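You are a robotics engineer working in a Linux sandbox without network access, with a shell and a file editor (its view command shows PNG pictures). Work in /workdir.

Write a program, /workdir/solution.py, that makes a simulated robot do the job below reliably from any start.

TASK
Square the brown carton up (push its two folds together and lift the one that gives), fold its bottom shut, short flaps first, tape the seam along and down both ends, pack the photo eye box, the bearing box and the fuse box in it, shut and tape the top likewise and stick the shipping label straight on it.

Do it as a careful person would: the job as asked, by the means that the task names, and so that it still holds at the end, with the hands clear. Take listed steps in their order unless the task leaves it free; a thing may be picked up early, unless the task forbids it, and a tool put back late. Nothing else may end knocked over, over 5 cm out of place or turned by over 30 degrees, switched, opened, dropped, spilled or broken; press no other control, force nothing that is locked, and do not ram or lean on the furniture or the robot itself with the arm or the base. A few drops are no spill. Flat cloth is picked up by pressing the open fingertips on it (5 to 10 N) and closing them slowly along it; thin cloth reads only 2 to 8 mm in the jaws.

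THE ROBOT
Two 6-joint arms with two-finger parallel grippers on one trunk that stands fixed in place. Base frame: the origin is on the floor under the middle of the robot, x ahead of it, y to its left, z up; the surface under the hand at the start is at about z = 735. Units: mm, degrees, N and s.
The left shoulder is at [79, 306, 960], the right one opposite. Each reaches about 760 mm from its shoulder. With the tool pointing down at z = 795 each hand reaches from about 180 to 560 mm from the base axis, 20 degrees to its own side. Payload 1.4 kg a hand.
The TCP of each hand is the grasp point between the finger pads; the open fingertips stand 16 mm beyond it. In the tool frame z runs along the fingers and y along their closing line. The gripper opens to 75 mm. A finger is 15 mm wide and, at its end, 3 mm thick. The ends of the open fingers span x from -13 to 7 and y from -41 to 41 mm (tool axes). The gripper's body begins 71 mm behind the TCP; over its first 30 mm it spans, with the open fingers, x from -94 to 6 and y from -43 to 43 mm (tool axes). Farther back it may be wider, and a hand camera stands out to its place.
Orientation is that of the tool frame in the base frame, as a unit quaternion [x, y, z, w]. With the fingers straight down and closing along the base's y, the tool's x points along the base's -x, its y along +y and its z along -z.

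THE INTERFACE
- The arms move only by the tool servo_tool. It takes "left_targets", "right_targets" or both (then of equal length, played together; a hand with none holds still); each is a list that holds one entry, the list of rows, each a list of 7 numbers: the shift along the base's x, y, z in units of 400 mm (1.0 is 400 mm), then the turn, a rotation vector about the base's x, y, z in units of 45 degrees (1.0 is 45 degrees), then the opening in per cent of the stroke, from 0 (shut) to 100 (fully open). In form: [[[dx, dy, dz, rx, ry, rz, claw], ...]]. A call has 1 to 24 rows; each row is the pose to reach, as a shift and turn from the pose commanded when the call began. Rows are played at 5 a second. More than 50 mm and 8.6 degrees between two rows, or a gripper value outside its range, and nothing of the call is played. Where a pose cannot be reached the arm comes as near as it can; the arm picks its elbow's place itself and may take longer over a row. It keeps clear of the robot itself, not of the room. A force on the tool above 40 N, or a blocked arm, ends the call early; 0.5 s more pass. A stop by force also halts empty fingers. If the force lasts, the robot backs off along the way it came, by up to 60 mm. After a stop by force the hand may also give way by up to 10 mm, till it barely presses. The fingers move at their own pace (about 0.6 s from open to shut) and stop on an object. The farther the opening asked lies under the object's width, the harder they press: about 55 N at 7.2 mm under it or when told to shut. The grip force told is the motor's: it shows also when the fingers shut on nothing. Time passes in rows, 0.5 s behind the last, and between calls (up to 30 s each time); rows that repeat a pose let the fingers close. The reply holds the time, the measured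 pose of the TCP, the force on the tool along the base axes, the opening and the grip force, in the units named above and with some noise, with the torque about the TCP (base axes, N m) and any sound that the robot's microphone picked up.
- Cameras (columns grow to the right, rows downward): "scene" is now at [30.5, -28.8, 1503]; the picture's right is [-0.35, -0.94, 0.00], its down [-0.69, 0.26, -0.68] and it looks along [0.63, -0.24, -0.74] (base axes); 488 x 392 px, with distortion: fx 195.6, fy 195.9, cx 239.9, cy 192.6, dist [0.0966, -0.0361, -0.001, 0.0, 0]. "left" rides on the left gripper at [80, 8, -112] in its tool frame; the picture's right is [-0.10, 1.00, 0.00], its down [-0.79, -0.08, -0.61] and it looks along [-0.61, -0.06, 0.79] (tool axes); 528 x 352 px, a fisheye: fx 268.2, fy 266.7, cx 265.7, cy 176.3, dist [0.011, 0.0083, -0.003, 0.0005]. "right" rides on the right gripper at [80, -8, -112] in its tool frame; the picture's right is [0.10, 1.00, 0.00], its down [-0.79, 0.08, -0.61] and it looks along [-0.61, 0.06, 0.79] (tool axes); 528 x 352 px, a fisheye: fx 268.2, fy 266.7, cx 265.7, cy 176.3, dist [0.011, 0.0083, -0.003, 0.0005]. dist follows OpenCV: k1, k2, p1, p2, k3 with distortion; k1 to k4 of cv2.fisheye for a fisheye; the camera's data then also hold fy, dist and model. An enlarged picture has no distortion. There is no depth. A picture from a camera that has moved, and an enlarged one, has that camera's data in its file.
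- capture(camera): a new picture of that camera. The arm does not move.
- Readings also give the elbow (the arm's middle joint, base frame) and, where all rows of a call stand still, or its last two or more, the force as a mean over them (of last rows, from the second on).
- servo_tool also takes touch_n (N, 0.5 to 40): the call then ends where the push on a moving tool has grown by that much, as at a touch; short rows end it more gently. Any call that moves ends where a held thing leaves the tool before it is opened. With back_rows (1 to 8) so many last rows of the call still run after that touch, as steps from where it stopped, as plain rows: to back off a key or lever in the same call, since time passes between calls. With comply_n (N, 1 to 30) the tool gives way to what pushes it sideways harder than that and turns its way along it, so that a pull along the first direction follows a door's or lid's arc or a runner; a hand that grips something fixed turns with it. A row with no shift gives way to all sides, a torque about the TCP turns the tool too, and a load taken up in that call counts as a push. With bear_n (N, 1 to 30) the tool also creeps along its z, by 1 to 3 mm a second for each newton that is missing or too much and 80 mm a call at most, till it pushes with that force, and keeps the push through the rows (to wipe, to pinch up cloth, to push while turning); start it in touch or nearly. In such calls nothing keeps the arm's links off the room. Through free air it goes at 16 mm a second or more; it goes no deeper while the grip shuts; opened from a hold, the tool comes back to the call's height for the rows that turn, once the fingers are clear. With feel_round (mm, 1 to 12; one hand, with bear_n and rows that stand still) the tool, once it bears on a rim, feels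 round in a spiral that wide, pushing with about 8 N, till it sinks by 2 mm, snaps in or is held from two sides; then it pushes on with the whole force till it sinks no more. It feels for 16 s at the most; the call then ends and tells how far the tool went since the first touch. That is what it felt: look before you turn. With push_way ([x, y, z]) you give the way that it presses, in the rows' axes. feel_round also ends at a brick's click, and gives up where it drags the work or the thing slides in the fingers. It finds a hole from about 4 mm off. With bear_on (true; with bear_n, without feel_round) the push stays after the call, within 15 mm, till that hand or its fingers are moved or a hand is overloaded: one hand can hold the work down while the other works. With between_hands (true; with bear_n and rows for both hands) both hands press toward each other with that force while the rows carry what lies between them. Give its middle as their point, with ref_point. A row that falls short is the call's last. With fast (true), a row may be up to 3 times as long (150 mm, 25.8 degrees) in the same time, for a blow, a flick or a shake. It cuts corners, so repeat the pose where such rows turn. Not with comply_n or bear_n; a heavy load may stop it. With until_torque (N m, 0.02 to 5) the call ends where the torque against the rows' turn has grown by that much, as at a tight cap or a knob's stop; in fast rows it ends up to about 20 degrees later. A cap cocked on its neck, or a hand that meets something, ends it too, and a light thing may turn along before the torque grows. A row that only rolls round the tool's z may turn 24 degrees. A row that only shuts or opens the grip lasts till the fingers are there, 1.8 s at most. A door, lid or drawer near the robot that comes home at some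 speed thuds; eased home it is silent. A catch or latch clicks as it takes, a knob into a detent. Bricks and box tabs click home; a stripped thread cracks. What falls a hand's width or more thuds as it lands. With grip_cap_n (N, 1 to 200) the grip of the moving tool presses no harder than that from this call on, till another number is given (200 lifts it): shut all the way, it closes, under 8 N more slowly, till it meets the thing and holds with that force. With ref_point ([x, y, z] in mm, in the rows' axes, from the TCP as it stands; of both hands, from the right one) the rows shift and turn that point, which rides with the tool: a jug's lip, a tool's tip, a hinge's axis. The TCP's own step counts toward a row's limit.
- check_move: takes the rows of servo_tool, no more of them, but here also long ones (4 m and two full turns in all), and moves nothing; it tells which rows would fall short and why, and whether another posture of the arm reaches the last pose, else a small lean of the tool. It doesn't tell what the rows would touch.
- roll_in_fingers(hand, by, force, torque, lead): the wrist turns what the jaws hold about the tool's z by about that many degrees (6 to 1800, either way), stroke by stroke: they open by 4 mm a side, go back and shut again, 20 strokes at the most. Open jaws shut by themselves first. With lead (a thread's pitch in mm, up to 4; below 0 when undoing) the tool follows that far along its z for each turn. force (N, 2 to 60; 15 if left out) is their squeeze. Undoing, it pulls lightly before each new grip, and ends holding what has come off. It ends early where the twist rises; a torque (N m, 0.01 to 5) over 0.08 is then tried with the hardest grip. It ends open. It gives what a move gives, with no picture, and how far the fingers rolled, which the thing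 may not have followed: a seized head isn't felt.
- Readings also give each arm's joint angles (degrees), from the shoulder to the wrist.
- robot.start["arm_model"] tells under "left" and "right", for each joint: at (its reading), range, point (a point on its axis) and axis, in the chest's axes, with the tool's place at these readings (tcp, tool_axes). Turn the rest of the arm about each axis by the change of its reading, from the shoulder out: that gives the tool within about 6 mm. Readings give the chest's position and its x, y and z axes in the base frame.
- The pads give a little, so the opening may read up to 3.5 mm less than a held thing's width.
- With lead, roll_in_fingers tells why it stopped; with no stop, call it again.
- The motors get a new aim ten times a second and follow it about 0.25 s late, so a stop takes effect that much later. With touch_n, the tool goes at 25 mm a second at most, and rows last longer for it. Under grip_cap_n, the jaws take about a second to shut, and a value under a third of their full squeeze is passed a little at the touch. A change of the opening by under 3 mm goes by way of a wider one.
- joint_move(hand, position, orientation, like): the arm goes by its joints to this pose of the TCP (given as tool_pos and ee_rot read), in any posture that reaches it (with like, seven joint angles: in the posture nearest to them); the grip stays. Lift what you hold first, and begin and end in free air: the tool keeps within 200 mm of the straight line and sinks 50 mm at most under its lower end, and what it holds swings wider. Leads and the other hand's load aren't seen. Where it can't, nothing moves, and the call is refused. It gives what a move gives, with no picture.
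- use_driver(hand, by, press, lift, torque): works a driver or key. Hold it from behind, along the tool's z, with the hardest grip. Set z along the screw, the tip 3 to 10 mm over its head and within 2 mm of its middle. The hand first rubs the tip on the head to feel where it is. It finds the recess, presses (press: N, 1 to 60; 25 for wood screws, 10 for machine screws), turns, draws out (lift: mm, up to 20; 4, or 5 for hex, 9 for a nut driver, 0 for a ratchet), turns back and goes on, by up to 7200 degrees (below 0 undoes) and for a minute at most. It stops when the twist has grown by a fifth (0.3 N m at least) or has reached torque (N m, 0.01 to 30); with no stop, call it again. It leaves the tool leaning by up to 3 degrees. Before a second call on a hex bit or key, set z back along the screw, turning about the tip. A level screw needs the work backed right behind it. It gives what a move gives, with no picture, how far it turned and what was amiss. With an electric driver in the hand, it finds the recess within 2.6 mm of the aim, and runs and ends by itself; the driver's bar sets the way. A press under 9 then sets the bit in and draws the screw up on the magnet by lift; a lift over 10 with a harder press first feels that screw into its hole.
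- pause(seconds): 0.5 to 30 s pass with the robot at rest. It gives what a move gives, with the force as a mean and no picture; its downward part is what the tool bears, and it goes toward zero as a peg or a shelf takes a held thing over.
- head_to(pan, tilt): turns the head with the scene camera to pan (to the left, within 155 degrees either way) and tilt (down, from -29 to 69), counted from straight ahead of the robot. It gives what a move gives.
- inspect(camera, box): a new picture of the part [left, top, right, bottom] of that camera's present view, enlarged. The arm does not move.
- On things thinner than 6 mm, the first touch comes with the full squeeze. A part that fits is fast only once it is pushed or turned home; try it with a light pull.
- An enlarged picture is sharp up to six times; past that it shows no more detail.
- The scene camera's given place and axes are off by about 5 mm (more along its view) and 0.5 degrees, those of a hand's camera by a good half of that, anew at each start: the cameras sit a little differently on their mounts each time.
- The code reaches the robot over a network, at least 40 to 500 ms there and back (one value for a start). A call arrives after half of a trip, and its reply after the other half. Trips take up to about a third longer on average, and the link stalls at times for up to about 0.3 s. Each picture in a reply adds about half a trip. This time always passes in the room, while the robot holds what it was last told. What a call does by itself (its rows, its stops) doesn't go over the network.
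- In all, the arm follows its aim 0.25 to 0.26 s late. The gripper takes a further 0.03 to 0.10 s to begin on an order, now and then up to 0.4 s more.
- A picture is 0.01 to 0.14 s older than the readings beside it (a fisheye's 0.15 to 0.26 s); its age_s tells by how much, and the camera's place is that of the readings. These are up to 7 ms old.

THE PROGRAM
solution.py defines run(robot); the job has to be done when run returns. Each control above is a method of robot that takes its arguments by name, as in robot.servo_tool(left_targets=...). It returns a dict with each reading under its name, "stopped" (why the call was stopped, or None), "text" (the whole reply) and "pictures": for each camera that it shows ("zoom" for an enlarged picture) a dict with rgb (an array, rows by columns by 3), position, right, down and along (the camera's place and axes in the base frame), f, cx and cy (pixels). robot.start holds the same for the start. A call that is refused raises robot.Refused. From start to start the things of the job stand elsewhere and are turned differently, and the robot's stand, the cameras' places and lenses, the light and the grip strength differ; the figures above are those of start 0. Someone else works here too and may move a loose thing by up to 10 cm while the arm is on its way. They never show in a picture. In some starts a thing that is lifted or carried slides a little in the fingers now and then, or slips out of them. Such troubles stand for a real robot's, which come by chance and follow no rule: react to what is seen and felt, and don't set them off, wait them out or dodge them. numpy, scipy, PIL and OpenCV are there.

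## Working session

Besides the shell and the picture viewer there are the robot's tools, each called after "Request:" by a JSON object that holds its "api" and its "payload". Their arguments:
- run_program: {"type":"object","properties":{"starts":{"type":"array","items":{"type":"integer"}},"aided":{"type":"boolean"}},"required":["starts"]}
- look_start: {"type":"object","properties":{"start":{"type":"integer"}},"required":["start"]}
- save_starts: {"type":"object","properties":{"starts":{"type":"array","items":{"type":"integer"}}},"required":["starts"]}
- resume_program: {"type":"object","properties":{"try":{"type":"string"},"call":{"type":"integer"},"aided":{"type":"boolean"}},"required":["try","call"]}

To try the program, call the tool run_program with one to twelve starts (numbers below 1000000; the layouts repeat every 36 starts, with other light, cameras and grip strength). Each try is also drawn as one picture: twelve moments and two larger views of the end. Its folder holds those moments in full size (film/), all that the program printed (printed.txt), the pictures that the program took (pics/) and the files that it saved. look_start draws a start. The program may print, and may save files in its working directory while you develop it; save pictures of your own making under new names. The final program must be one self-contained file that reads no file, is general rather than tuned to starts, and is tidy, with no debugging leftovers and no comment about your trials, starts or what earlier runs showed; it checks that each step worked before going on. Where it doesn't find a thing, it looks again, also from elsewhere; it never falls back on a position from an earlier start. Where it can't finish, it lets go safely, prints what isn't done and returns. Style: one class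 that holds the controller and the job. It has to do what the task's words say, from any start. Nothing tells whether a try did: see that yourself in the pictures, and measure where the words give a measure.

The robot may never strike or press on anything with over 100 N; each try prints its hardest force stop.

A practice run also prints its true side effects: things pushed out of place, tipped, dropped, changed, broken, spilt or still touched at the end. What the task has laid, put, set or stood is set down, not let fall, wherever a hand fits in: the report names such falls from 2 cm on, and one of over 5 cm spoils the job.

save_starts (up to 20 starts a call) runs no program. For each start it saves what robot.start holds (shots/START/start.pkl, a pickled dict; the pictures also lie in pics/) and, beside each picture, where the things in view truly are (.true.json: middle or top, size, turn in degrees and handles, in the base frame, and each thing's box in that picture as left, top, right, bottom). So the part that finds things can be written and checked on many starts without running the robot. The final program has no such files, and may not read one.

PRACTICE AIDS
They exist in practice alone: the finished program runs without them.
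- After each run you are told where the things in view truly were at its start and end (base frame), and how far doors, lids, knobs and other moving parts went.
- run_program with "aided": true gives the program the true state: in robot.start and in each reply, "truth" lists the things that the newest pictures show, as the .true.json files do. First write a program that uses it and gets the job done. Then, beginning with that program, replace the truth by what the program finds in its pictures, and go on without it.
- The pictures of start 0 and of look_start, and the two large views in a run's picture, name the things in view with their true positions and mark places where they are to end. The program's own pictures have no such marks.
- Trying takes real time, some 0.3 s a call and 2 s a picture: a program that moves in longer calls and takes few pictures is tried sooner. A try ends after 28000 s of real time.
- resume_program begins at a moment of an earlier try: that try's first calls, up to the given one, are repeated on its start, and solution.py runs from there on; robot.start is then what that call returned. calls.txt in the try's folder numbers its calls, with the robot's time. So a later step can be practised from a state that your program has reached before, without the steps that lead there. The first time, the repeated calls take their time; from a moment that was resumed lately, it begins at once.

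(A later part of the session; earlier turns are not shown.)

```bash
cd /workdir && ls && wc -l src/* && cat src/a_geo.py src/d_ways.py
```

```text
L.py
__pycache__
a1.py
a10.py
a2.py
a3.py
a4.py
a5.py
a6.py
a7.py
a8.py
a8b.py
a9.py
c1.py
c2.py
c3.py
c4.py
c5.py
c6.py
c7.py
c8.py
cams.pkl
dev.py
dry.py
e1.py
e2.py
e3.py
e4.py
ed.py
hand.pkl
harness.py
kin.py
kin0.py
last.sh
layouts.pkl
lg.sh
lib0.py
lib1.py
lib2.py
lib2_.py
lib3.py
mk.sh
mk_old.sh
mont.py
p1.py
p2.py
p3.py
pics
runs
shots
sim.py
smoke.py
solution.py
src
src_039
src_040
start0
sum.py
t.py
t1.py
t2.py
t3.py
t4.py
t5.py
tb.py
v
vis0.py
x1.py
x_body.py
x_hold.py
   158 src/a_geo.py
   186 src/b_see.py
   145 src/c_shapes.py
   437 src/d_ways.py
   280 src/e_arms.py
   224 src/f_look.py
   385 src/g_job.py
   135 src/h_pack.py
  1950 total
"""Squares up a carton, tapes its bottom, packs three boxes, tapes its top and labels it.

Units are mm, degrees, N and s. Poses are 4 x 4 matrices in the base frame, and most functions
take stacks of them. A hand's pose is that of its fingertips.
"""
import itertools
import re
from collections import namedtuple
from contextlib import contextmanager, suppress

import cv2
import numpy as np
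from scipy.ndimage import map_coordinates
from scipy.optimize import least_squares
from scipy.spatial.transform import Rotation

X, Y, Z = np.eye(3)
SIDE = {'left': 1, 'right': -1}
TABLE = 735.


# ---------------------------------------------------------------- geometry

def cos(degrees):
    return np.cos(np.radians(degrees))


def sin(degrees):
    return np.sin(np.radians(degrees))


def bearing(x, y):
    return np.degrees(np.arctan2(y, x))


def wrap(angle, period=360):
    return (angle + period / 2) % period - period / 2


def length(vectors):
    return np.linalg.norm(vectors, axis=-1)


def shift(x=0., y=0., z=0.):
    pose = np.tile(np.eye(4), np.broadcast(x, y, z).shape + (1, 1))
    pose[..., 0, 3], pose[..., 1, 3], pose[..., 2, 3] = x, y, z
    return pose


def turn(axis, degrees):
    skew = np.zeros((4, 4))
    skew[:3, :3] = np.cross(np.eye(3), axis)
    return np.eye(4) + np.multiply.outer(sin(degrees), skew) + np.multiply.outer(1 - cos(degrees), skew @ skew)


def shear(degrees):
    return np.array([[1, sin(degrees), 0, 0], [0, cos(degrees), 0, 0], [0, 0, 1, 0], [0, 0, 0, 1]])


def nudge(six):
    """The pose given by a shift and a rotation vector."""
    pose = shift(*six[:3])
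    pose[:3, :3] = Rotation.from_rotvec(six[3:], degrees=True).as_matrix()
    return pose


def six_of(pose):
    return np.r_[pose[:3, 3], Rotation.from_matrix(pose[:3, :3]).as_rotvec(degrees=True)]


def on_table(x, y, yaw):
    return shift(x, y, TABLE) @ turn(Z, yaw)


def origin(pose):
    return pose[..., :3, 3]


def carry(pose, points):
    """Points given in the frame of a pose, in the frame that the pose is given in."""
    return points @ np.swapaxes(pose[..., :3, :3], -1, -2) + pose[..., None, :3, 3]


def direct(pose, vector):
    return (pose[..., :3, :3] @ np.asarray(vector, float)[..., None])[..., 0]


inverse = np.linalg.inv
DOWN = turn(Y, 180)


# ---------------------------------------------------------------- the arms

TIP = 16.                                            # fingertips beyond the TCP
UPPER_ARM, FOREARM, ELBOW_RISE, WRIST, HAND, HAND_OFFSET = 264., 245., 60., 74., 166.3 + TIP, 44.
JOINT_AXES = (Z, Y, Y, Y, Z, X)
JOINT_LOW = np.array([-148, -88, 18, -88, -88, -118.])
JOINT_HIGH = np.array([148, 118, 175, 88, 88, 118.])
STIFFNESS = np.radians([80, 80, 80, 10, 10, 10])     # N m a degree, of the motors
FLEX = np.array([0, .05, .05, .5, .4, 0])            # degrees a N m that the readings miss
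MOST_LAG = 102.                                      # an arm that lags much more is taken for blocked
LINK_MASSES = np.array([1.4, 1., .45, .35, .65])
LINKS = (shift(), shift(20), shift(z=UPPER_ARM) @ turn(Y, -90), shift(FOREARM, 0, ELBOW_RISE), shift(WRIST), shift())
LAST_LINK = shift(HAND, 0, -HAND_OFFSET) @ turn(Y, 90)


def arm_frames(hand, joints):
    """The poses of the six joints and of the fingertips."""
    frames = [shift(60, 300 * SIDE[hand], 960)]
    for link, axis, angle in zip(LINKS, JOINT_AXES, np.moveaxis(joints, -1, 0)):
        frames.append(frames[-1] @ link @ turn(axis, angle))
    return frames[1:] + [frames[-1] @ LAST_LINK]


def solve_arm(hand, pose):
    """The joints for a pose, and how far they are from their limits (negative: out of reach)."""
    wrist = origin(pose @ inverse(LAST_LINK)) - [60, 300 * SIDE[hand], 960]
    yaw = bearing(wrist[..., 0], wrist[..., 1])
    local = turn(Z, -yaw) @ pose @ turn(Y, -90)
    pitch = wrap(bearing(local[..., 0, 0], -local[..., 2, 0]) - 60) + 60
    swing = np.degrees(np.arcsin(np.clip(local[..., 1, 0], -1, 1)))
    rest = turn(Z, -swing) @ turn(Y, -pitch) @ local
    out = length(wrist[..., :2]) - 20 - WRIST * cos(pitch)
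    up = wrist[..., 2] + WRIST * sin(pitch)
    a, b, c = UPPER_ARM, np.hypot(FOREARM, ELBOW_RISE), np.hypot(out, up)
    shoulder = bearing(up, out) - np.degrees(np.arccos(np.clip((a * a + c * c - b * b) / (2 * a * c), -1, 1)))
    elbow = bearing(FOREARM, ELBOW_RISE) + np.degrees(np.arccos(np.clip((c * c - a * a - b * b) / (2 * a * b), -1, 1)))
    roll = bearing(rest[..., 1, 1], rest[..., 2, 1])
    joints = np.stack([yaw, shoulder, elbow, pitch - shoulder - elbow + 90, swing, roll], -1)
    room = np.minimum(joints - JOINT_LOW, JOINT_HIGH - joints).min(-1)
    return joints, np.minimum(room, (a + b - c) / 2)


def levers(frames):
    """The axes of the joints, and how far the fingertips move for a radian of each."""
    axes = np.stack([direct(frame, axis) for frame, axis in zip(frames, JOINT_AXES)], -2)
    return axes, np.cross(axes, np.stack([origin(frames[6]) - origin(frame) for frame in frames[:6]], -2))


def sag(frames):
    """How far the arm's own weight bends each joint beyond its reading."""
    at = [origin(frame) for frame in frames]
    centres = np.stack([(at[1] + at[2]) / 2, (at[2] + at[3]) / 2, at[4], origin(frames[5] @ shift(25)),
                        origin(frames[6] @ shift(-HAND_OFFSET, 0, -111))], -2)
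    torques = []
    for k, (frame, axis) in enumerate(zip(frames, JOINT_AXES)):
        borne = slice(max(k - 1, 0), None)
        lever = LINK_MASSES[borne] @ (centres[..., borne, :] - at[k][..., None, :])
        torques.append((direct(frame, axis) * np.cross(lever, -9.81 * Z)).sum(-1))
    return np.stack(torques, -1) / 1000 * FLEX


def true_pose(hand, joints, errors):
    """Where the fingertips are at these readings; errors holds six joint offsets and a shift."""
    bent = joints + errors[:6] + sag(arm_frames(hand, joints))
    return shift(*errors[6:9]) @ arm_frames(hand, bent)[-1]


# ---------------------------------------------------------------- room for the arms
# What is in the way is a list of blocks, each given by its eight corners.

def pairs(*balls):
    return [(x, side * y, z, radius, side * opens) for x, y, z, radius, opens in balls for side in (1, -1)]


# Balls round a hand: middle, radius and the share of the opening that they move by.
FINGER_BALLS = np.array(pairs((-3, 1, -4, 4, .5), (-12, 1, -36, 7, .5)))
HAND_BALLS = np.array(pairs((-15, 13, -74, 13, .5), (-66, 13, -76, 13, .5), (-4, 33, -99, 10, 0), (-84, 33, -99, 10, 0),
                            (-78, 20, -135, 16, 0))
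                      + [(-44, 0, -135, 34, 0), (-44, 0, -182, 36, 0), (80, 0, -128, 18, 0), (35, 0, -145, 8, 0)])
HAND_BLOCKS = [block((-30, 7), (-12, 12), (-50, 0)), block((-94, 6), (-45, 45), (-220, -70)),
               block((0, 98), (-18, 18), (-150, -110))]
TRUNK = [block((-85, 125), (-415, 415), (600, 895)), block((-70, 50), (-60, 60), (895, 1600)),
         block((15, 105), (255, 345), (895, 1000)), block((15, 105), (-345, -255), (895, 1000))]
UPPER_ARM_BLOCK = block((-45, 45), (-45, 45), (0, UPPER_ARM + 40))
HULLS = {'label': [block((-34, 86), (-61, 61), (0, FEEDER_HEIGHT)), block((-58, -34), (-39, 39), (0, FEEDER_HEIGHT))],
         'tape gun': [block((-153, -10), (-30, -6), (0, 47)), block((-16, 165), (-63, 62), (0, 58))],
         'leaflet': [carry(LEAFLET_FACE, block((0, 295), (-215, 215), (-80, 5)))],
         **{name: [box_shape(name)[0][1]] for name in BOXES}}

# What a hand holds: its weight, its centre of gravity, the point that it presses with, and balls round it.
Load = namedtuple('Load', 'weight centre point balls')
EMPTY = Load(0., 0 * Z, 0 * Z, np.empty((0, 5)))


def load_of(grip, weight, centre, point, balls):
    """A load from a thing's own points and the hand's pose on it."""
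    balls = np.array(balls, float)
    centre, point, *middles = carry(inverse(grip), np.vstack([centre, point, balls[:, :3]]))
    return Load(weight, centre, point, np.column_stack([middles, balls[:, 3], 0 * balls[:, 3]]))


def bounds(shape):
    corners = np.concatenate([corners for _, corners in shape])
    return block(*zip(corners.min(0), corners.max(0)))


def floor_balls(hull):
    """Balls that fill the ground under a block."""
    radius = min(25, *(hull[7] - hull[0])[:2] / 2)
    xs, ys = (np.linspace(low + radius, high - radius, 1 + int((high - low) / 2 / radius))
              for low, high in zip(hull[0, :2], hull[7, :2]))
    return block(xs, ys, [radius]), radius


def hand_balls(poses, widths, balls):
    return carry(poses, balls[:, :3] + np.multiply.outer(widths, np.outer(balls[:, 4], Y)))


def gap(points, corners):
    """How far points are from a block; negative inside it."""
    edges = corners[[4, 2, 1]] - corners[0]
    axes = edges / length(edges)[:, None]
    local = axes @ points.reshape(-1, 3).T - (axes @ corners.mean(0))[:, None]
    beyond = abs(local) - length(edges)[:, None] / 2
    outside = np.sqrt((np.maximum(beyond, 0) ** 2).sum(0))
    return (outside + np.minimum(beyond.max(0), 0)).reshape(points.shape[:-1])


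def dread(margin, scale):
    """The cost of a margin: 20 where none is left, and rising evenly from a little beyond that."""
    short = -margin / scale
    return 20 * np.exp(np.minimum(short, 1)) * np.maximum(short, 1)


def labour(moves):
    """The cost of the carton's moves."""
    return abs(moves) @ (1 / 70, 1 / 70, 1 / 25)


def search(cost, start, spread, count=70, rounds=5):
    """Random search round start; cost takes a stack of values. Gives the best values and their cost."""
    random = np.random.default_rng(0)
    best = np.array([start], float)
    costs = cost(best)
    for k in range(rounds):
        trials = best[random.integers(len(best), size=count)] + random.normal(size=(count, len(start))) * spread / 1.9 ** k
        best, costs = np.vstack([best, trials]), np.r_[costs, cost(trials)]
        best, costs = best[np.argsort(costs)[:4]], np.sort(costs)[:4]
    return best[0], costs[0]


# ---------------------------------------------------------------- ways of a hand
# Each point of a way has a pose, an opening, the force to exert, and the share of the carton's move
# that is done by then. An action is a list of options, each a cost and the ways of its phases.
# Actions are given in the frame of the thing that they work on.

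Way = namedtuple('Way', 'poses widths forces shares')
MIRROR = np.diag([1., -1, 1, 1])
ACROSS = turn(Z, 90)                                 # brings the hands to the carton's short walls


def way(poses, widths=0., forces=0 * Z, shares=0.):
    count = np.broadcast_shapes((1,), poses.shape[:-2], np.shape(widths), np.shape(forces)[:-1], np.shape(shares))
    return Way(np.broadcast_to(poses, count + (4, 4)), np.broadcast_to(widths, count),
               np.broadcast_to(forces, count + (3,)), np.broadcast_to(shares, count))


def chain(ways):
    return Way(*map(np.concatenate, zip(*ways)))


def part(whole, index):
    return Way(*(field[index] for field in whole))


def split(whole, *cuts):
    return [part(whole, slice(first, last)) for first, last in zip((0, *cuts), (*cuts, None))]


def moved(frame, whole):
    return whole._replace(poses=frame @ whole.poses, forces=direct(frame, whole.forces))


def urged(whole, force):
    """A way with a force against friction added where it takes a thing along."""
    steps = np.diff(origin(whole.poses), axis=0) * (np.diff(whole.shares) > 0)[:, None]
    return whole._replace(forces=whole.forces + force * np.vstack([0 * Z, steps / (length(steps)[:, None] + 1e-9)]))


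def sided(hand, whole):
    """A way that is given for the left side, on this hand's side."""
    return whole if hand == 'left' else moved(MIRROR, whole._replace(poses=whole.poses @ MIRROR))


def between(start, goal, shares):
    """Frames on the table, these shares of the way from one place to another."""
    start, goal = np.asarray(start)[..., None, :], np.asarray(goal)[..., None, :]
    return on_table(*np.moveaxis(start + np.asarray(shares)[:, None] * (goal - start), -1, 0))


def columns(*rows):
    return np.array(rows, float).T


def vectors(x, y, z):
    return np.stack(np.broadcast_arrays(x, y, z), -1)


def aim(azimuth, tilt, roll=0):
    """Fingers that point down, tilted toward azimuth; without roll the camera is under them."""
    return turn(Z, azimuth) @ turn(Y, -tilt) @ DOWN @ turn(Z, roll)


def styles(*choices):
    """Each choice maps its values to their costs."""
    for style in itertools.product(*choices):
        yield sum(choice[value] for choice, value in zip(choices, style)), style


def clear_of(blocks, action, scale=3, most=40):
    """The options of an action in which the hand itself keeps clear of these blocks."""
    options = []
    for cost, phases in action:
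        whole = chain(phases)
        balls = hand_balls(whole.poses, whole.widths, HAND_BALLS)
        cost += sum(dread((gap(balls, corners) - HAND_BALLS[:, 3]).min(), scale) for corners in blocks) / 4
        if cost < most:
            options.append((cost, phases))
    return options


def touching(points, forces, shares=0.):
    """Shut fingertips, held in any way, go to these points."""
    return [(cost, [way(shift(*np.transpose(points)) @ aim(*style), 0, forces, shares)])
            for cost, style in styles(dict.fromkeys(range(0, 360, 30), 0), {20: 0, 40: 1, 50: 3}, {0: 0, 75: 1, -75: 1})
            if style[1] < 45 or style[2]]


def sliding(x, y):
    """Presses on the folded carton and takes it along."""
    rise, push, shares = columns((50, 0, 0), (5, 0, 0), (0, 2, 0), (0, 6, 0), *((0, 6, k / 6) for k in range(1, 7)),
                                 (0, 6, 1), (0, 6, 1), (3, 0, 1), (50, 0, 1))
    return touching(vectors(x, y, 9 + rise), np.outer(-push, Z), shares)


def dragging(middle):
    """Pinches a standing long flap and takes the carton along."""
    rise, width, shares = columns((60, 30, 0), (0, 30, 0), (0, 0, 0), *((0, 0, k / 10) for k in range(1, 11)),
                                  (0, 30, 1), (60, 30, 1))
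    action = []
    for cost, (flap, roll, lean, x) in styles({0: 0, 180: 0}, {0: 0, 180: 0}, {15: 0, -15: 0, 0: 0, 30: 1, -30: 1, 42: 3, -42: 3},
                                              {0: 0, 55: 1, -55: 1}):
        poses = turn(Z, flap) @ shift(x, -CARTON_WIDTH / 2 - BOARD / 2, middle + 92 + rise) @ aim(roll, lean)
        action.append((cost, split(way(poses, width, shares=shares), 2, 3, 13, 14)))
    return action


def squaring(hand, pusher, corner, height=8.5):
    """One hand stays at the lower fold; the other pushes the far fold up, over to its stop and lets it spring back.

    The folded carton gives only if shut fingertips push at the very hinge, at about this height.
    Once it has risen, they open and take the fold between them.
    """
    folded = corner < 10
    if folded:
        angle, push = columns(*[(FLAT, 0)] * 5, (FLAT, 4), (FLAT, 9), (FLAT, 14), (FLAT, 19), (3, 22), (6, 22), (10, 22),
                              (15, 21), (20, 19), (26, 15), (32, 10), (38, 6), (45, 4), (60, 3), (75, 3), (90, 3.5),
                              (102, 4), (112, 4))
    else:
        angle = np.r_[[corner] * 4, np.linspace(corner, 112, 19)]
        push = np.interp(angle - corner, (0, 20), (0, 4)) / sin(np.clip(angle, 30, 90))
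    angle = np.r_[angle, 112, 112, 120, 126, 132, 137, 125, 112, 100, 88, 75, 60, 60]
    push = np.r_[push, 4.7, 4.7, [4.] * 4, [0.] * 7]
    out, up = CARTON_LENGTH / 2 + 148 * cos(angle), height - 5.6 + 148 * sin(angle)
    slope = np.r_[bearing(out + 107.5, up - 1.5)[:23], [70] * 13]
    forces, width = vectors(0, -push * cos(slope), -push * sin(slope)), 0
    if hand == pusher:
        tilt = np.interp(angle, (0, 60, 90, 150), (28, 43, 43, 15))
        width = np.interp(np.arange(36), (17, 19), (0 if folded else 16, 16))
        out[[0, 1, 2, 3, 4, -1]] += 22, 22, 22, 14, -2, 30
        up[:4] += (70, 0, 1 - height, 0) if folded else (70, 20, 20, 12)
        up[-3:] += 16, 42, 75
        forces[8:23, 2] += .5
    else:
        tilt, forces = np.interp(angle, (45, 105), (28, 50))[:25], forces[:25]
        out, up = np.r_[[130] * 3, 119, 110, [107.5] * 18, 170, 220], np.r_[70, 9, 1, [1.5] * 20, 15, 70]
        forces[3:, 2], forces[23:] = -1, 0
    forces[2, 2] = -2.5 * folded
    action = []
    for cost, (azimuth, least, roll) in styles({0: 0, 15: .5, -15: .5, 30: 2, -30: 2, 45: 5},
                                               {0: 0, 40: 2} if hand == pusher else {0: 0, 40: 1, 50: 3}, {90: 0, -90: 0}):
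        whole = way(shift(0, out, up) @ aim(azimuth - 90, np.maximum(tilt, least), roll), width, forces)
        action.append((cost, split(moved(ACROSS, sided(hand, whole)), 2, 3, 5, 9, 16, 23, 25, 29)))
    return action


def tipping(hand, frame, half, before, after, quarters=1):
    """Open fingertips squeeze the carton's middle, take it along and tip it away from the robot, by a quarter turn or none.

    half is its half width between the hands, before and after are the heights of its middle.
    """
    angles = np.linspace(0, 90, 13)
    heights = 9 + before * cos(angles) + after * sin(angles) if quarters else before + 0 * angles
    out, up, angle, push = columns((45, before + 45, 15, 0), (18, before, 0, 0), (2, before, 0, 0), (1, before, 0, 7),
                                   *((1, height, .92 * a, 7) for a, height in zip(angles, heights)),
                                   (1, after, 83, 7), (1, after, 83, 0), (30, after + 5, 70, 0), (50, after + 70, 55, 0))
    forces = vectors(0, -push, .7 * quarters * (push > 0))
    shares = np.r_[[0] * 4, angles / 90, [1] * 4]
    action = []
    for cost, (cone, first, roll) in styles({34: 0, 44: 1, 54: 4}, dict.fromkeys((30, 15, 45, 60, 0), 0), {90: 0, -90: 0}):
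        poses = shift(0, half + out, up) @ turn(Y, first + (angle if quarters else 45)) @ aim(cone - 90, 90, roll)
        action.append((cost, split(moved(frame, sided(hand, way(poses, 48, forces, shares))), 2, 4, 18)))
    return action


# The quarter turns: the frame, the half width between the hands, and the heights of the carton's middle.
STAND_UP = ACROSS, CARTON_LENGTH / 2 + BOARD, CARTON_WIDTH / 2 + BOARD, UPSIDE_DOWN
LAY_ON_END = shift(), CARTON_WIDTH / 2 + BOARD, UPSIDE_DOWN, CARTON_LENGTH / 2 + BOARD
SET_UPRIGHT = shift(), CARTON_WIDTH / 2 + BOARD, CARTON_LENGTH / 2 + BOARD, UPRIGHT


def flap_point(half, hinge, angle, radius, off):
    """The y and z of a point outside the left flap, and the way into that flap."""
    inward = vectors(0, -cos(angle), -sin(angle))
    return (half - radius * sin(angle) + (BOARD + off) * cos(angle),
            hinge + radius * cos(angle) + (BOARD + off) * sin(angle), inward)


def creasing(hand, middle):
    """One finger folds a short flap in, and the other pinches it against its wall, so that it stays level."""
    angle, off = columns((0, 35), (0, 10), *((a, 1.5) for a in (0, 15, 30, 50, 70, 90, 110, 120, 130, 140, 150, 162)),
                         *((a, 6.5) for a in (140, 125, 110, 90, 70, 50)), (50, 45))
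    tilt, back = np.interp(angle, (0, 90, 140), (28, 22, 16)), off > 2
    y, z, inward = flap_point(CARTON_LENGTH / 2, middle + HALF_HEIGHTS[1], angle, np.interp(angle, (0, 60, 155), (56, 52, 50)), off)
    z[0] += 40
    pinch = (CARTON_LENGTH / 2 - y + 1.9 + 8 * (angle < 145)) / cos(tilt)
    width = np.minimum(75, pinch + (75 - pinch) * np.interp(angle, (110, 140), (1, 0)) + 10 * back)
    forces = inward * (np.interp(angle, (0, 60, 140, 150), (0, 3.5, 4, 0)) * ~back)[:, None]
    action = [(cost, split(moved(ACROSS, sided(hand, way(shift(x, y, z) @ turn(X, -tilt) @ shift(y=width / 2 + 1.5) @ aim(0, lean, roll),
                                                         width, forces))), 2, 14))
              for cost, (lean, roll, x) in styles({8: 0, -5: 0, 20: 1, 32: 3}, {0: 0, 180: 0}, {-35: 0, -15: 0, 10: 0, 35: 0, 55: 1})]
    return clear_of([corners for _, corners in placed(shift(z=middle), carton_shape())[1::6]], action, most=6)


def folding(hand, middle, rest=0):
    """Shut fingertips fold a long flap down from where it rests, and later leave it.

    They push just as hard as it resists; otherwise they would slide down to its hinge.
    """
    angle, radius, off = columns((0, 85, 50), (0, 55, 10), *((a, 55, 3) for a in (0, 7, 14, 22, 30, 40, 40, 50, 60, 70, 80)),
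                                 (90, 53, 2), (60, 55, 12), (30, 70, 40))
    push = np.interp(angle - min(rest, SPRUNG), (0, 20, 50, 90), (0, 8.2, 7.8, 7.2)) * (off < 5)
    y, z, inward = flap_point(CARTON_WIDTH / 2, middle + HALF_HEIGHTS[0], angle, radius, off)
    return [(cost, split(sided(hand, way(shift(0, y, z) @ aim(azimuth - 90, tilt, roll), 0, inward * push[:, None])), 2, 14))
            for cost, (azimuth, tilt, roll) in styles({0: 0, 20: .5, -20: .5, 40: 2}, {38: 0, 50: 1}, {90: 0, -90: 0})]


def holding(middle):
    """The left hand holds both long flaps down, at first on the seam and then beside it."""
    top = middle + HALF_HEIGHTS[0] + BOARD
    y, z, push = columns((30, 70, 0), (17, 50, 0), (10, 35, 3), (4, 20, 6), (0, 8, 9), (0, 0, 15), (10, 28, 0))
    seam = [(cost, split(way(shift(-45, y, top + z) @ aim(azimuth, tilt, roll), 41, np.outer(-push, Z)), 6))
            for cost, (azimuth, tilt, roll) in styles({-48: 0, -38: .5, -28: 2, -58: 2}, {40: 0, 47: 2, 30: 2}, {0: 0})]
    x, y, z, push = columns((-40, 75, 45, 0), (0, 57, 10, 0), (0, 57, 0, 2.5), (0, 57, 0, 2.5), (0, 57, 0, 14),
                            (0, 57, 8, 0), (0, 110, 70, 0))
    side = [(cost, split(way(shift(x, y, top + z) @ aim(azimuth, tilt, roll), 0, np.outer(-push, Z)), 5))
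            for cost, (azimuth, tilt, roll) in styles({-65: 0, -80: 0, -50: 2}, {48: 0, 40: 2}, {0: 0, 45: .5, -45: .5})]
    return seam, side


def gun_grip(tilt, x, side=0):
    """The hand's pose on the handle of the tape gun. If it leans to the side, the gun turns with it as the fingers shut."""
    return shift(x, -18, -2) @ turn(X, -side) @ aim(0, tilt) @ shift(z=TIP)


def gun_load(grip):
    return load_of(grip, 4.5, (10, -3, -3), ROLLER, [(38, 8.5, 0, 56), (*ROLLER, 28), (-135, -18, 0, 20), (-80, -18, 0, 20)])


def taping(middle, grip):
    """The roller goes up the far wall, along the seam and down the near wall, where the blade cuts.

    It presses on the walls and the top, and hardly at all round the edges.
    """
    wall, top = CARTON_LENGTH / 2 + BOARD + ROLLER_RADIUS, BOARD + ROLLER_RADIUS + 2
    first, last = (-49, -46) if middle == UPRIGHT else (-58, -52)
    x, z, handle, push, press = columns(
        (wall + 24, 25, 70, 0, 0), (wall + 14, first, 76, 0, 0),
        (wall, first, 76, -2, 0), (wall, first, 76, -6, 0), (wall, first, 76, -6, 0), (wall, -28, 76, -6, 0),
        (wall, -10, 76, -6, 0), (wall, -10, 76, -6, 0),
        (wall, -10, 76, -1, 0), (wall, 5, 74, -1, 0), (119, 16, 72, 0, 1), (102, top, 70, 0, 1),
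        (102, top, 70, 0, 8), (102, top, 70, 0, 8), (65, top, 70, 0, 9),
        (20, top, 65, 0, 9), (-40, top, 55, 0, 9), (-80, top, 47, 0, 8), (-97, top, 45, 0, 7), (-97, top, 45, 0, 7),
        (-100, top, 45, 0, 1), (-120, 19, 43, 0, 0), (-133, 4, 43, 0, 0),
        (-132, -26, 43, 0, 1), (-wall, -26, 43, 2, 1), (-wall, -26, 43, 5.5, 1), (-wall, -26, 43, 5.5, 1),
        (-wall, -38, 43, 5.5, 1), (-wall, last, 43, 5.5, 1),
        (-wall, last, 50, 2.5, 1), (-wall, last, 55, 2.5, 1), (-wall, last, 60, 2.5, 1), (-wall, last, 64, 3.5, 1),
        (-wall, last + 6, 70, 3.5, 1),
        (-140, last - 4, 52, 0, 0), (-150, -38, 51, 0, 0), (-150, 25, 51, 0, 0))
    poses = shift(x, 0, middle + HALF_HEIGHTS[0] + z) @ turn(Y, handle) @ turn(X, 90) @ shift(*-ROLLER) @ grip
    return [(0, split(way(poses, 0, vectors(push, 0, -press)), 2, 8, 15, 23, 29, 34))]


def taking(grip, width, rise=80):
    """The phases in which a hand comes down on a thing, shuts and lifts it."""
    return split(way(shift(z=np.array([rise, rise / 2, 0, 0, 6, rise])) @ grip, (width, width, width, 0, 0, 0)), 1, 3, 4)


def leaving(poses, width):
    """The phases in which a hand sets a thing down along these poses, opens and goes back."""
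    forces = np.outer(np.arange(len(poses)) == len(poses) - 1, -1.5 * Z)
    return [way(poses, 0, forces), way(poses[-1], width), way(poses[-2::-1], width)]


def box_grip(name, lean, x):
    return shift(x, 0, BOXES[name][1][2] - 16) @ aim(0, lean)


def box_grips(name):
    return [(hand, box_grip(name, lean, 0)) for hand in SIDE for lean in (0, 15, 30, 44, -15, -30, -44)]


def box_load(name, grip):
    long, wide, high = BOXES[name][1]
    return load_of(grip, 1., Z * high / 2, 0 * Z, [(x, 0, high / 2, wide / 2) for x in ((wide - long) / 2, (long - wide) / 2)])


def picking(name, grip):
    """The hand may come askew, where it does not reach otherwise: the box turns as the fingers shut."""
    long, wide, high = BOXES[name][1]
    action = []
    for cost, (yaw, skew, side) in styles(dict.fromkeys(range(0, 360, 90 if long == wide else 180), 0),
                                          {0: 0, 20: 4, -20: 4}, {0: 0, 10: 3, -10: 3}):
        pose = turn(Z, yaw + skew) @ shift(z=high / 2) @ turn(X, side) @ shift(z=-high / 2) @ grip
        action.append((cost, taking(pose, min(75, wide + 22 + abs(skew) / 2))))
    return action


def pushing(name, direction):
    """Open fingertips push a box at the middle of a side, or reach over it and pull."""
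    half, high = BOXES[name][1][direction // 90 % 2] / 2, BOXES[name][1][2]
    back, up, shares = columns((19, 85, 0), (19, 11, 0), *((6, 11, k / 6) for k in range(7)), (19, 11, 1), (19, 85, 1))
    action = []
    for cost, (side, (tilt, roll)) in styles({0: 0, 22: 1, -22: 1},
                                             {(25, 0): 0, (42, 0): 0, (5, 180): 0, (25, 180): 0, (-18, 180): 1, (-35, 180): 3}):
        x = -half - back + (high - 11) * min(0, sin(tilt) / cos(tilt))
        action.append((cost, [way(turn(Z, direction) @ shift(x, 0, up) @ turn(X, side) @ aim(0, tilt, roll), 22, shares=shares)]))
    return action


def putting(name, grip):
    return [(0, leaving(shift(z=np.array([70, 10, 0])) @ grip, BOXES[name][1][1] + 16))]


# Where the boxes go in the carton: out of reach of the short flaps when these are creased.
BERTHS = {'photo eye box': (0, 36), 'bearing box': (-34, -35), 'fuse box': (34, -33)}


def packing(name, grip):
    """Lowers a box to its berth, leaning toward the carton's middle to keep the fingers off the wall."""
    (x, y), wide = BERTHS[name], BOXES[name][1][1]
    up, inside, eased = columns((200, .3, 1), (150, .4, .6), (100, .7, .2), (55, 1, 0), (14, 1, 0), (0, 1, 0))
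    action = []
    for cost, (yaw, side, (ease_x, ease_y)) in styles({0: 0, 180: 0}, {13: 0, 18: .5}, {
            (0, 0): 0, (25, 0): 1, (-25, 0): 1, (0, 22): 1, (0, -22): 1}):
        poses = (shift(x, y * inside, 2 * BOARD + wide / 2 * sin(side) + up) @ turn(Y, ease_x * eased)
                 @ turn(X, np.sign(y) * side * inside + ease_y * eased) @ turn(Z, yaw) @ grip)
        action.append((cost, leaving(poses, wide + 8)))
    walls = [carry(turn(Z, 90 * k), block((half, 400), (-400, 400), (0, UPRIGHT + HALF_HEIGHTS[0] + FLAP)))
             for k, half in enumerate((CARTON_LENGTH / 2, CARTON_WIDTH / 2) * 2)]
    return clear_of(walls[1::2], clear_of(walls[::2], action, 7, 5), 2, 9)


def label_grip(slant, roll):
    """A level pinch, about the point where it holds the label."""
    return turn(Z, slant) @ aim(0, 90, roll)


def peeling(grip):
    x, z, width = columns((-110, 60, 34), (-92, 10, 34), (-67, 0, 34), (-43, -1, 34), (-43, -1, 0), (-47, 15, 0), (-67, 45, 0),
                          (-117, 100, 0))
    return [(0, split(way(shift(x, 0, FEEDER_HEIGHT + z) @ turn(Y, 20) @ grip, width), 1, 4, 5))]


def sticking(frame, grip):
    """Lays the label's far end down and then, when that is held, the end in the fingers."""
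    x, z, width = columns((-19, 95, 0), (-21, 50, 0), (-35, 30, 0), (-42, 9, 0), (-42, 9, 10), (-73, 15, 10), (-85, 40, 10))
    return [(cost, split(way(frame @ shift(x, 0, z) @ turn(Y, pitch) @ grip, width), 1, 3, 4, 5))
            for cost, (pitch,) in styles({23: 0, 33: 1.5, 43: 4})]


def pinning(frame):
    """Holds the label's far end down, and later leaves it."""
    z, push = columns((60, 0), (15, 0), (0, 5), (0, 5), (60, 0))
    return [(cost, split(whole, 4)) for cost, (whole,) in touching(carry(frame, vectors(45, 0, z)), np.outer(-push, Z))]


def dabbing(frame):
    """Presses the label on, spot by spot; rubbing would drag the carton."""
    spots = [(45, 0), (15, 0), (-15, 0), (-45, 0)]
    x, y, z, push = columns((*spots[0], 60, 0), *((*spot, z, push) for spot in spots for z, push in ((12, 0), (0, 6), (0, 6), (12, 0))),
                            (*spots[-1], 60, 0))
    return touching(carry(frame, vectors(x, y, z)), np.outer(-push, Z))
```

```bash
cd /workdir && cat src/e_arms.py
```

```text
# ---------------------------------------------------------------- the job

PARKED = {'left': np.array([75., -10, 100, 75, 0, 0]), 'right': np.array([-85., -10, 100, 75, 0, 0])}
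READY = {'left': np.array([-5., 0, 100, 60, 0, 0]), 'right': np.array([-18., 0, 100, 60, 0, 0])}
OTHER = {'left': 'right', 'right': 'left'}
GENTLE, FIRM = 25., 200.                             # caps on the grip force
WALL_HOLD, FLAP_HOLD = 17., 7.                       # how long card is held bent to take its set
YAWS = {'carton': range(0, 360, 6), 'tape gun': range(0, 360, 6), 'label': range(-60, 61, 6), 'leaflet': range(-40, 41, 4)}
HANDY = np.array([380., 150])                        # where a box is easily reached and out of the way
CLOSE_UP = {'carton': 580, 'tape gun': 460, 'leaflet': 600}


class Packer:
    """Steers the arms, keeps track of the things on the table and does the job."""

    def __init__(self, robot):
        self.robot, self.reading, self.heard = robot, robot.start, ''
        self.command = {hand: np.r_[self.read_joints(hand), 75] for hand in SIDE}    # joints and opening
        self.errors = {hand: np.zeros(15) for hand in SIDE}     # of the joints, the arm's place and its camera
        self.mounts = {hand: inverse(self.read_pose(hand)) @ view_of(robot.start['pictures'][hand])['pose'] for hand in SIDE}
        self.sightings, self.touches = ({hand: [] for hand in SIDE} for _ in range(2))
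        self.loads, self.returns, self.homes, self.cap = dict.fromkeys(SIDE, EMPTY), {}, {}, FIRM
        self.adrift, self.laid = set(), set()       # hands whose aim is not known; phases of the taping that are done
        self.scene, self.sight, self.scene_error, self.near, self.left = None, None, np.eye(4), 150., 600.
        self.places, self.shape, self.corner, self.middle = {}, SHAPES['carton'], FLAT, UPSIDE_DOWN
        self.random, self.doubt = np.random.default_rng(0), 0.

    # ------------------------------------------------------------ moving

    def read_pose(self, hand):
        pose = shift(*self.reading[hand + '_tool_pos'])
        pose[:3, :3] = Rotation.from_quat(self.reading[hand + '_ee_rot']).as_matrix()
        return pose @ shift(z=TIP)

    def read_joints(self, hand):
        return solve_arm(hand, self.read_pose(hand))[0]

    def bent_joints(self, hand):
        """The readings with what the present push bends beyond them."""
        joints = self.read_joints(hand)
        return joints - (self.command[hand][:6] - joints) * STIFFNESS * FLEX

    def tip(self, hand):
        return true_pose(hand, self.bent_joints(hand), self.errors[hand])

    def opening(self, hand):
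        return self.reading[hand + '_gripper_width']

    def posture(self, hand, poses):
        """The true joints for these poses, the frames of the arm, and the margin of its reach."""
        stand = shift(*self.errors[hand][6:9])
        joints, room = solve_arm(hand, inverse(stand) @ poses)
        return joints, [stand @ frame for frame in arm_frames(hand, joints)], room

    def orders(self, hand, joints, frames, forces, load):
        """The joints to command so that the soft arm stands at these, bears its load and exerts these forces.

        Also gives the lag that this would take; beyond MOST_LAG the forces are cut down.
        """
        axes, sweeps = levers(frames)
        moments = np.cross(direct(frames[6], load.point), forces) + np.cross(direct(frames[6], load.centre), load.weight * Z)
        torques = (sweeps * (forces + load.weight * Z)[..., None, :] + axes * moments[..., None, :]).sum(-1) / 1000
        give = torques * (1 / STIFFNESS + FLEX)
        lag = length((np.radians(give)[..., None] * sweeps).sum(-2))
        return joints - self.errors[hand][:6] - sag(frames) + give * (MOST_LAG / np.maximum(lag, MOST_LAG))[..., None], lag

    def route_of(self, hand, whole):
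        """The commands for a way."""
        joints = self.orders(hand, *self.posture(hand, whole.poses)[:2], whole.forces, self.loads[hand])[0]
        return np.column_stack([np.clip(joints, JOINT_LOW + .5, JOINT_HIGH - .5), whole.widths])

    def drive(self, routes, step=36, hold=0):
        """Takes the arms through lists of commands together, by rows of up to step mm."""
        def tools(hand, commands):
            return arm_frames(hand, commands[:, :6])[-1] @ shift(z=-TIP)
        count, cuts, rows = max(map(len, routes.values())) + hold, 1, {}
        routes = {hand: np.vstack([self.command[hand], route, *[route[-1]] * (count - len(route))]) for hand, route in routes.items()}
        for hand, route in routes.items():
            poses = tools(hand, route)
            steps = np.array([six_of(pose) for pose in inverse(poses[:-1]) @ poses[1:]])
            cuts = np.maximum(cuts, np.ceil(np.max([length(steps[:, :3]) / step, length(steps[:, 3:]) / 7,
                                                    abs(np.diff(route[:, :6], axis=0)).max(1) / 7], 0)).astype(int))
        for hand, route in routes.items():
            rows[hand] = np.vstack([np.linspace([*a[:6], b[6]], b, n + 1)[1:] for a, b, n in zip(route, route[1:], cuts)])
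        for first in range(0, cuts.sum(), 24):
            targets = {}
            for hand in rows:
                start, *poses = tools(hand, np.vstack([self.command[hand], rows[hand][first:first + 24]]))
                targets[hand + '_targets'] = [[
                    [*((origin(pose) - origin(start)) / 400).tolist(), *(six_of(pose @ inverse(start))[3:] / 45).tolist(), float(row[6]) / .75]
                    for pose, row in zip(poses, rows[hand][first:])]]
            self.reading = self.robot.servo_tool(**targets, grip_cap_n=self.cap)
            self.heard += str(self.reading.get('heard', ''))
            self.command.update({hand: rows[hand][:first + 24][-1] for hand in rows})
            stop = self.reading['stopped']
            shortfalls = [float(far) for far in re.findall(r'short by ([\d.]+) mm', self.reading['text'])]
            self.adrift |= set(re.findall(r'(left|right) hand out of reach', self.reading['text']))
            if stop or max(shortfalls, default=0) > 12:
                rest = {hand: rows.get(hand, self.command[hand][None]) for hand in SIDE}
                self.command = {hand: np.r_[self.read_joints(hand), self.command[hand][6]] for hand in SIDE}
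                self.adrift = set(SIDE)
                self.anchor(SIDE)
                if not stop or 'left the tool' not in stop or any(self.loads[hand].weight for hand in SIDE):
                    raise RuntimeError(stop or 'a pose was out of reach')
                done = first + int(re.search(r'row (\d+)', stop)[1]) - 1
                return self.drive({hand: route[min(done, len(route) - 1):] for hand, route in rest.items()}, step)

    def anchor(self, hands):
        """After a stop or a shortfall the robot has changed its aim; this gives it a known one where the arms stand."""
        for hand in sorted(self.adrift & set(hands)):
            joints = self.read_joints(hand)
            tool = arm_frames(hand, joints)[6] @ shift(z=-TIP)
            with suppress(self.robot.Refused):
                self.reading = self.robot.joint_move(hand=hand, position=origin(tool).tolist(),
                                                     orientation=Rotation.from_matrix(tool[:3, :3]).as_quat().tolist())
                self.command[hand] = np.r_[joints, self.command[hand][6]]
                self.adrift.remove(hand)

    def follow(self, ways, step=14, hold=1):
        self.drive({hand: self.route_of(hand, whole) for hand, whole in ways.items()}, step, hold)

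    def phase(self, plans, k, step=14, hold=1):
        """Follows one phase of the hands' plans."""
        self.follow({hand: phases[k] for hand, phases in plans.items()}, step, hold)

    def miss(self, hand, whole):
        """How far the hand, or the point that its load presses with, is from the end of a way."""
        point = self.loads[hand].point[None]
        return (carry(self.tip(hand), point) - carry(whole.poses[-1], point))[0]

    def trim(self, hand, whole, axes, within):
        """The joints stick: repeats a way till it ends where it should along these axes. Gives the shift that this took."""
        offset = 0 * Z
        for _ in range(6):
            self.follow({hand: moved(shift(*offset), whole)}, 6)
            miss = self.miss(hand, whole) * axes
            if length(miss) < within:
                break
            offset = np.clip(offset - .9 * miss, -8 * within, 8 * within)
        return shift(*offset)

    def arm_blocks(self, hand, joints):
        """Blocks round an arm whose joints truly stand so."""
        frames = arm_frames(hand, joints)
        parts = [carry(frames[6], corners) for corners in HAND_BLOCKS]
        parts += [carry(frames[1], UPPER_ARM_BLOCK), carry(frames[2], block((0, FOREARM + 35), (-40, 40), (0, ELBOW_RISE + 40)))]
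        return [corners + self.errors[hand][6:9] for corners in parts]

    def table(self):
        return block((self.near, 1200), (-1200, 900), (TABLE - 60, TABLE))

    def blocks(self, names):
        return [carry(on_table(*self.places[name]), corners) for name in names if name in self.places
                for corners in HULLS.get(name, [bounds(self.shape)])]

    @staticmethod
    def arm_balls(frames, widths, balls):
        """The middles and radii of balls round the hand, and of five more round the arm."""
        arm = np.stack([origin(frame) for frame in (frames[4], frames[3], frames[2] @ shift(130, 0, ELBOW_RISE), frames[2],
                                                    frames[1] @ shift(z=170))], -2)
        return np.concatenate([hand_balls(frames[6], widths, balls), arm], -2), np.r_[balls[:, 3], 40, 42, 40, 55, 50]

    @staticmethod
    def body_margin(frames, middles, radii):
        """How far the balls of a hand stay from its own upper arm and from the trunk."""
        middles, radii = middles[..., :-5, :], radii[:-5]
        gaps = [gap(carry(inverse(frames[1]), middles), UPPER_ARM_BLOCK), *(gap(middles, corners) for corners in TRUNK)]
        return (np.min(gaps, 0) - radii).min(-1)

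    def travel(self, goals):
        """Takes hands to these commands round all that is in the way."""
        routes = {}
        self.anchor(goals)
        for hand, goal in goals.items():
            start, other = self.command[hand], OTHER[hand]
            balls = np.vstack([FINGER_BALLS, HAND_BALLS, self.loads[hand].balls])
            others = [self.command[other], *routes.get(other, [])[::-4]]
            blocks = [self.table(), *self.blocks(self.places), *(b for q in others for b in self.arm_blocks(other, q[:6] + self.errors[other][:6]))]

            def joints(bends, count):
                t = np.linspace(0, 1, count + 1)[:, None]
                bends = bends[..., None, :]
                bowed = start[:6] + t * (goal - start)[:6] + sin(180 * t) * bends[..., :6] + sin(360 * t) * bends[..., 6:]
                return np.clip(bowed, JOINT_LOW + .5, JOINT_HIGH - .5)

            def cost(bends):
                path = joints(bends, 18)
                frames = [shift(*self.errors[hand][6:9]) @ frame for frame in arm_frames(hand, path + self.errors[hand][:6])]
                middles, radii = self.arm_balls(frames, np.full(path.shape[:-1], max(start[6], goal[6])), balls)
                margin = np.min([self.body_margin(frames, middles, radii),
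                                 *((gap(middles, corners) - radii).min(-1) for corners in blocks)], 0)
                singular = dread(path[..., 2] - 26, 7) + dread(84 - abs(path[..., 4]), 5)
                return (dread(margin, 12) + singular).mean(-1) * 4 + length(np.diff(path, axis=-2)).sum(-1) / 25
            bends = search(cost, np.zeros(12), np.repeat((22, 8), 6), 40, 5)[0]
            count = 1 + int(abs(np.diff(joints(bends, 18), axis=0)).max(1).sum() / 5)
            routes[hand] = np.column_stack([joints(bends, count)[1:], np.full(count, goal[6])])
        self.drive(routes)

    def approach(self, plans, step=22):
        """Brings hands to the beginning of their plans, and through the first phase."""
        self.travel({hand: self.route_of(hand, part(phases[0], [0]))[0] for hand, phases in plans.items()})
        self.phase(plans, 0, step)

    def stand_back(self, postures=READY, hands=SIDE):
        goals = {hand: np.r_[postures[hand], self.command[hand][6]] for hand in hands}
        goals = {hand: goal for hand, goal in goals.items() if abs(goal - self.command[hand]).max() > 3}
        if goals:
            self.travel(goals)

    # ------------------------------------------------------------ planning

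    def hindrance(self, middles, radii, boxes):
        """The cost of balls coming near the things beside the carton; boxes is the most that a box can cost."""
        total = 0
        for name in set(self.places) - {'carton'}:
            margin = np.min([(gap(middles, corners) - radii).min((-1, -2)) for corners in self.blocks([name])], 0)
            total = total + np.minimum(dread(margin, 7), boxes if name in BOXES else np.inf)
        return total

    @contextmanager
    def reaching_for(self, name):
        """While the way to a thing is planned, it is not in the way itself, but the carton is. Gives its place."""
        place, self.places['still carton'] = self.places.pop(name), self.places['carton']
        try:
            yield place
        finally:
            self.places[name] = place
            del self.places['still carton']

    def rate(self, hand, action, starts, goals=None, load=EMPTY, boxes=np.inf, blocks=()):
        """The cost of each option of an action, for each of these places or of these moves of its frame."""
        ways = Way(*map(np.stack, zip(*(chain(phases) for _, phases in action))))
        if np.ndim(goals) + np.ndim(starts) > 2:
            ways = part(ways, (slice(None), [*range(0, len(ways.widths[0]) - 1, 2), -1]))
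        stands = between(starts, starts if goals is None else goals, ways.shares[0])[..., None, :, :, :]
        poses = stands @ ways.poses
        room = solve_arm(hand, shift(*-self.errors[hand][6:9]) @ poses)[1].min(-1)
        costs = np.array([cost for cost, _ in action]) + dread(room, 2.5)
        hopeful = costs < np.minimum(costs.min(-1, keepdims=True) + 25, 60)
        joints, frames, room = self.posture(hand, poses[hopeful])
        orders, lag = self.orders(hand, joints, frames, direct(stands, ways.forces)[hopeful], load)
        room = np.minimum(orders - JOINT_LOW, JOINT_HIGH - orders).min((-1, -2))
        widths = np.broadcast_to(ways.widths, poses.shape[:-2])[hopeful]
        middles, radii = self.arm_balls(frames, widths, np.vstack([FINGER_BALLS, load.balls, HAND_BALLS]))
        own = slice(len(FINGER_BALLS) + len(load.balls), None)
        extra = dread(room, 2) / 2 + np.maximum(lag.max(-1) - MOST_LAG, 0) / 6 + self.hindrance(middles, radii, boxes)
        extra += dread((gap(middles[..., own, :], self.table()) - radii[own]).min((-1, -2)), 3)
        extra += dread(self.body_margin(frames, middles, radii).min(-1), 8)
        if len(blocks):
            extra += dread(np.min([(gap(middles, corners) - radii).min((-1, -2)) for corners in blocks], 0), 14)
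        costs[hopeful] += extra
        costs[~hopeful] += 60
        return costs

    def effort(self, works, starts, goals=None, boxes=np.inf):
        """The cost of works, each a hand, an action and perhaps a load, when they are done in the best way."""
        return sum(self.rate(hand, action, starts, goals, *load, boxes=boxes).min(-1) for hand, action, *load in works)

    def choose(self, costs):
        """The index of the least cost; after a failure, others that are nearly as low get their chance."""
        return np.argmin(costs + self.doubt * self.random.random(len(costs)))

    def plan(self, hand, action, start=None, goal=None, load=EMPTY, blocks=()):
        """The phases of an action's best option, in the base frame; at the carton if no place is given."""
        start = self.places['carton'] if start is None else start
        costs = self.rate(hand, action, start, goal, load, blocks=blocks)
        if costs.min() > 75:
            raise RuntimeError(f'the {hand} hand has no way there')
        return [moved(between(start, start if goal is None else goal, whole.shares), whole)
                for whole in action[self.choose(costs)][1]]

    def crowding(self, hull, start, goals, boxes=np.inf, overhang=25):
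        """The cost of the carton's going to these places: for the way, what is near it and the table's edges."""
        balls, radius = floor_balls(hull)
        corners = carry(on_table(*goals.T), hull)
        edge = np.minimum(corners[..., 0].min(-1) - self.near + overhang, self.left - corners[..., 1].max(-1))
        moves = labour(goals - start)
        near = self.hindrance(carry(between(start, goals, (.25, .5, .75, 1)), balls), radius, boxes)
        return near + dread(edge, 8) + moves + 3 * (moves > 0)
```

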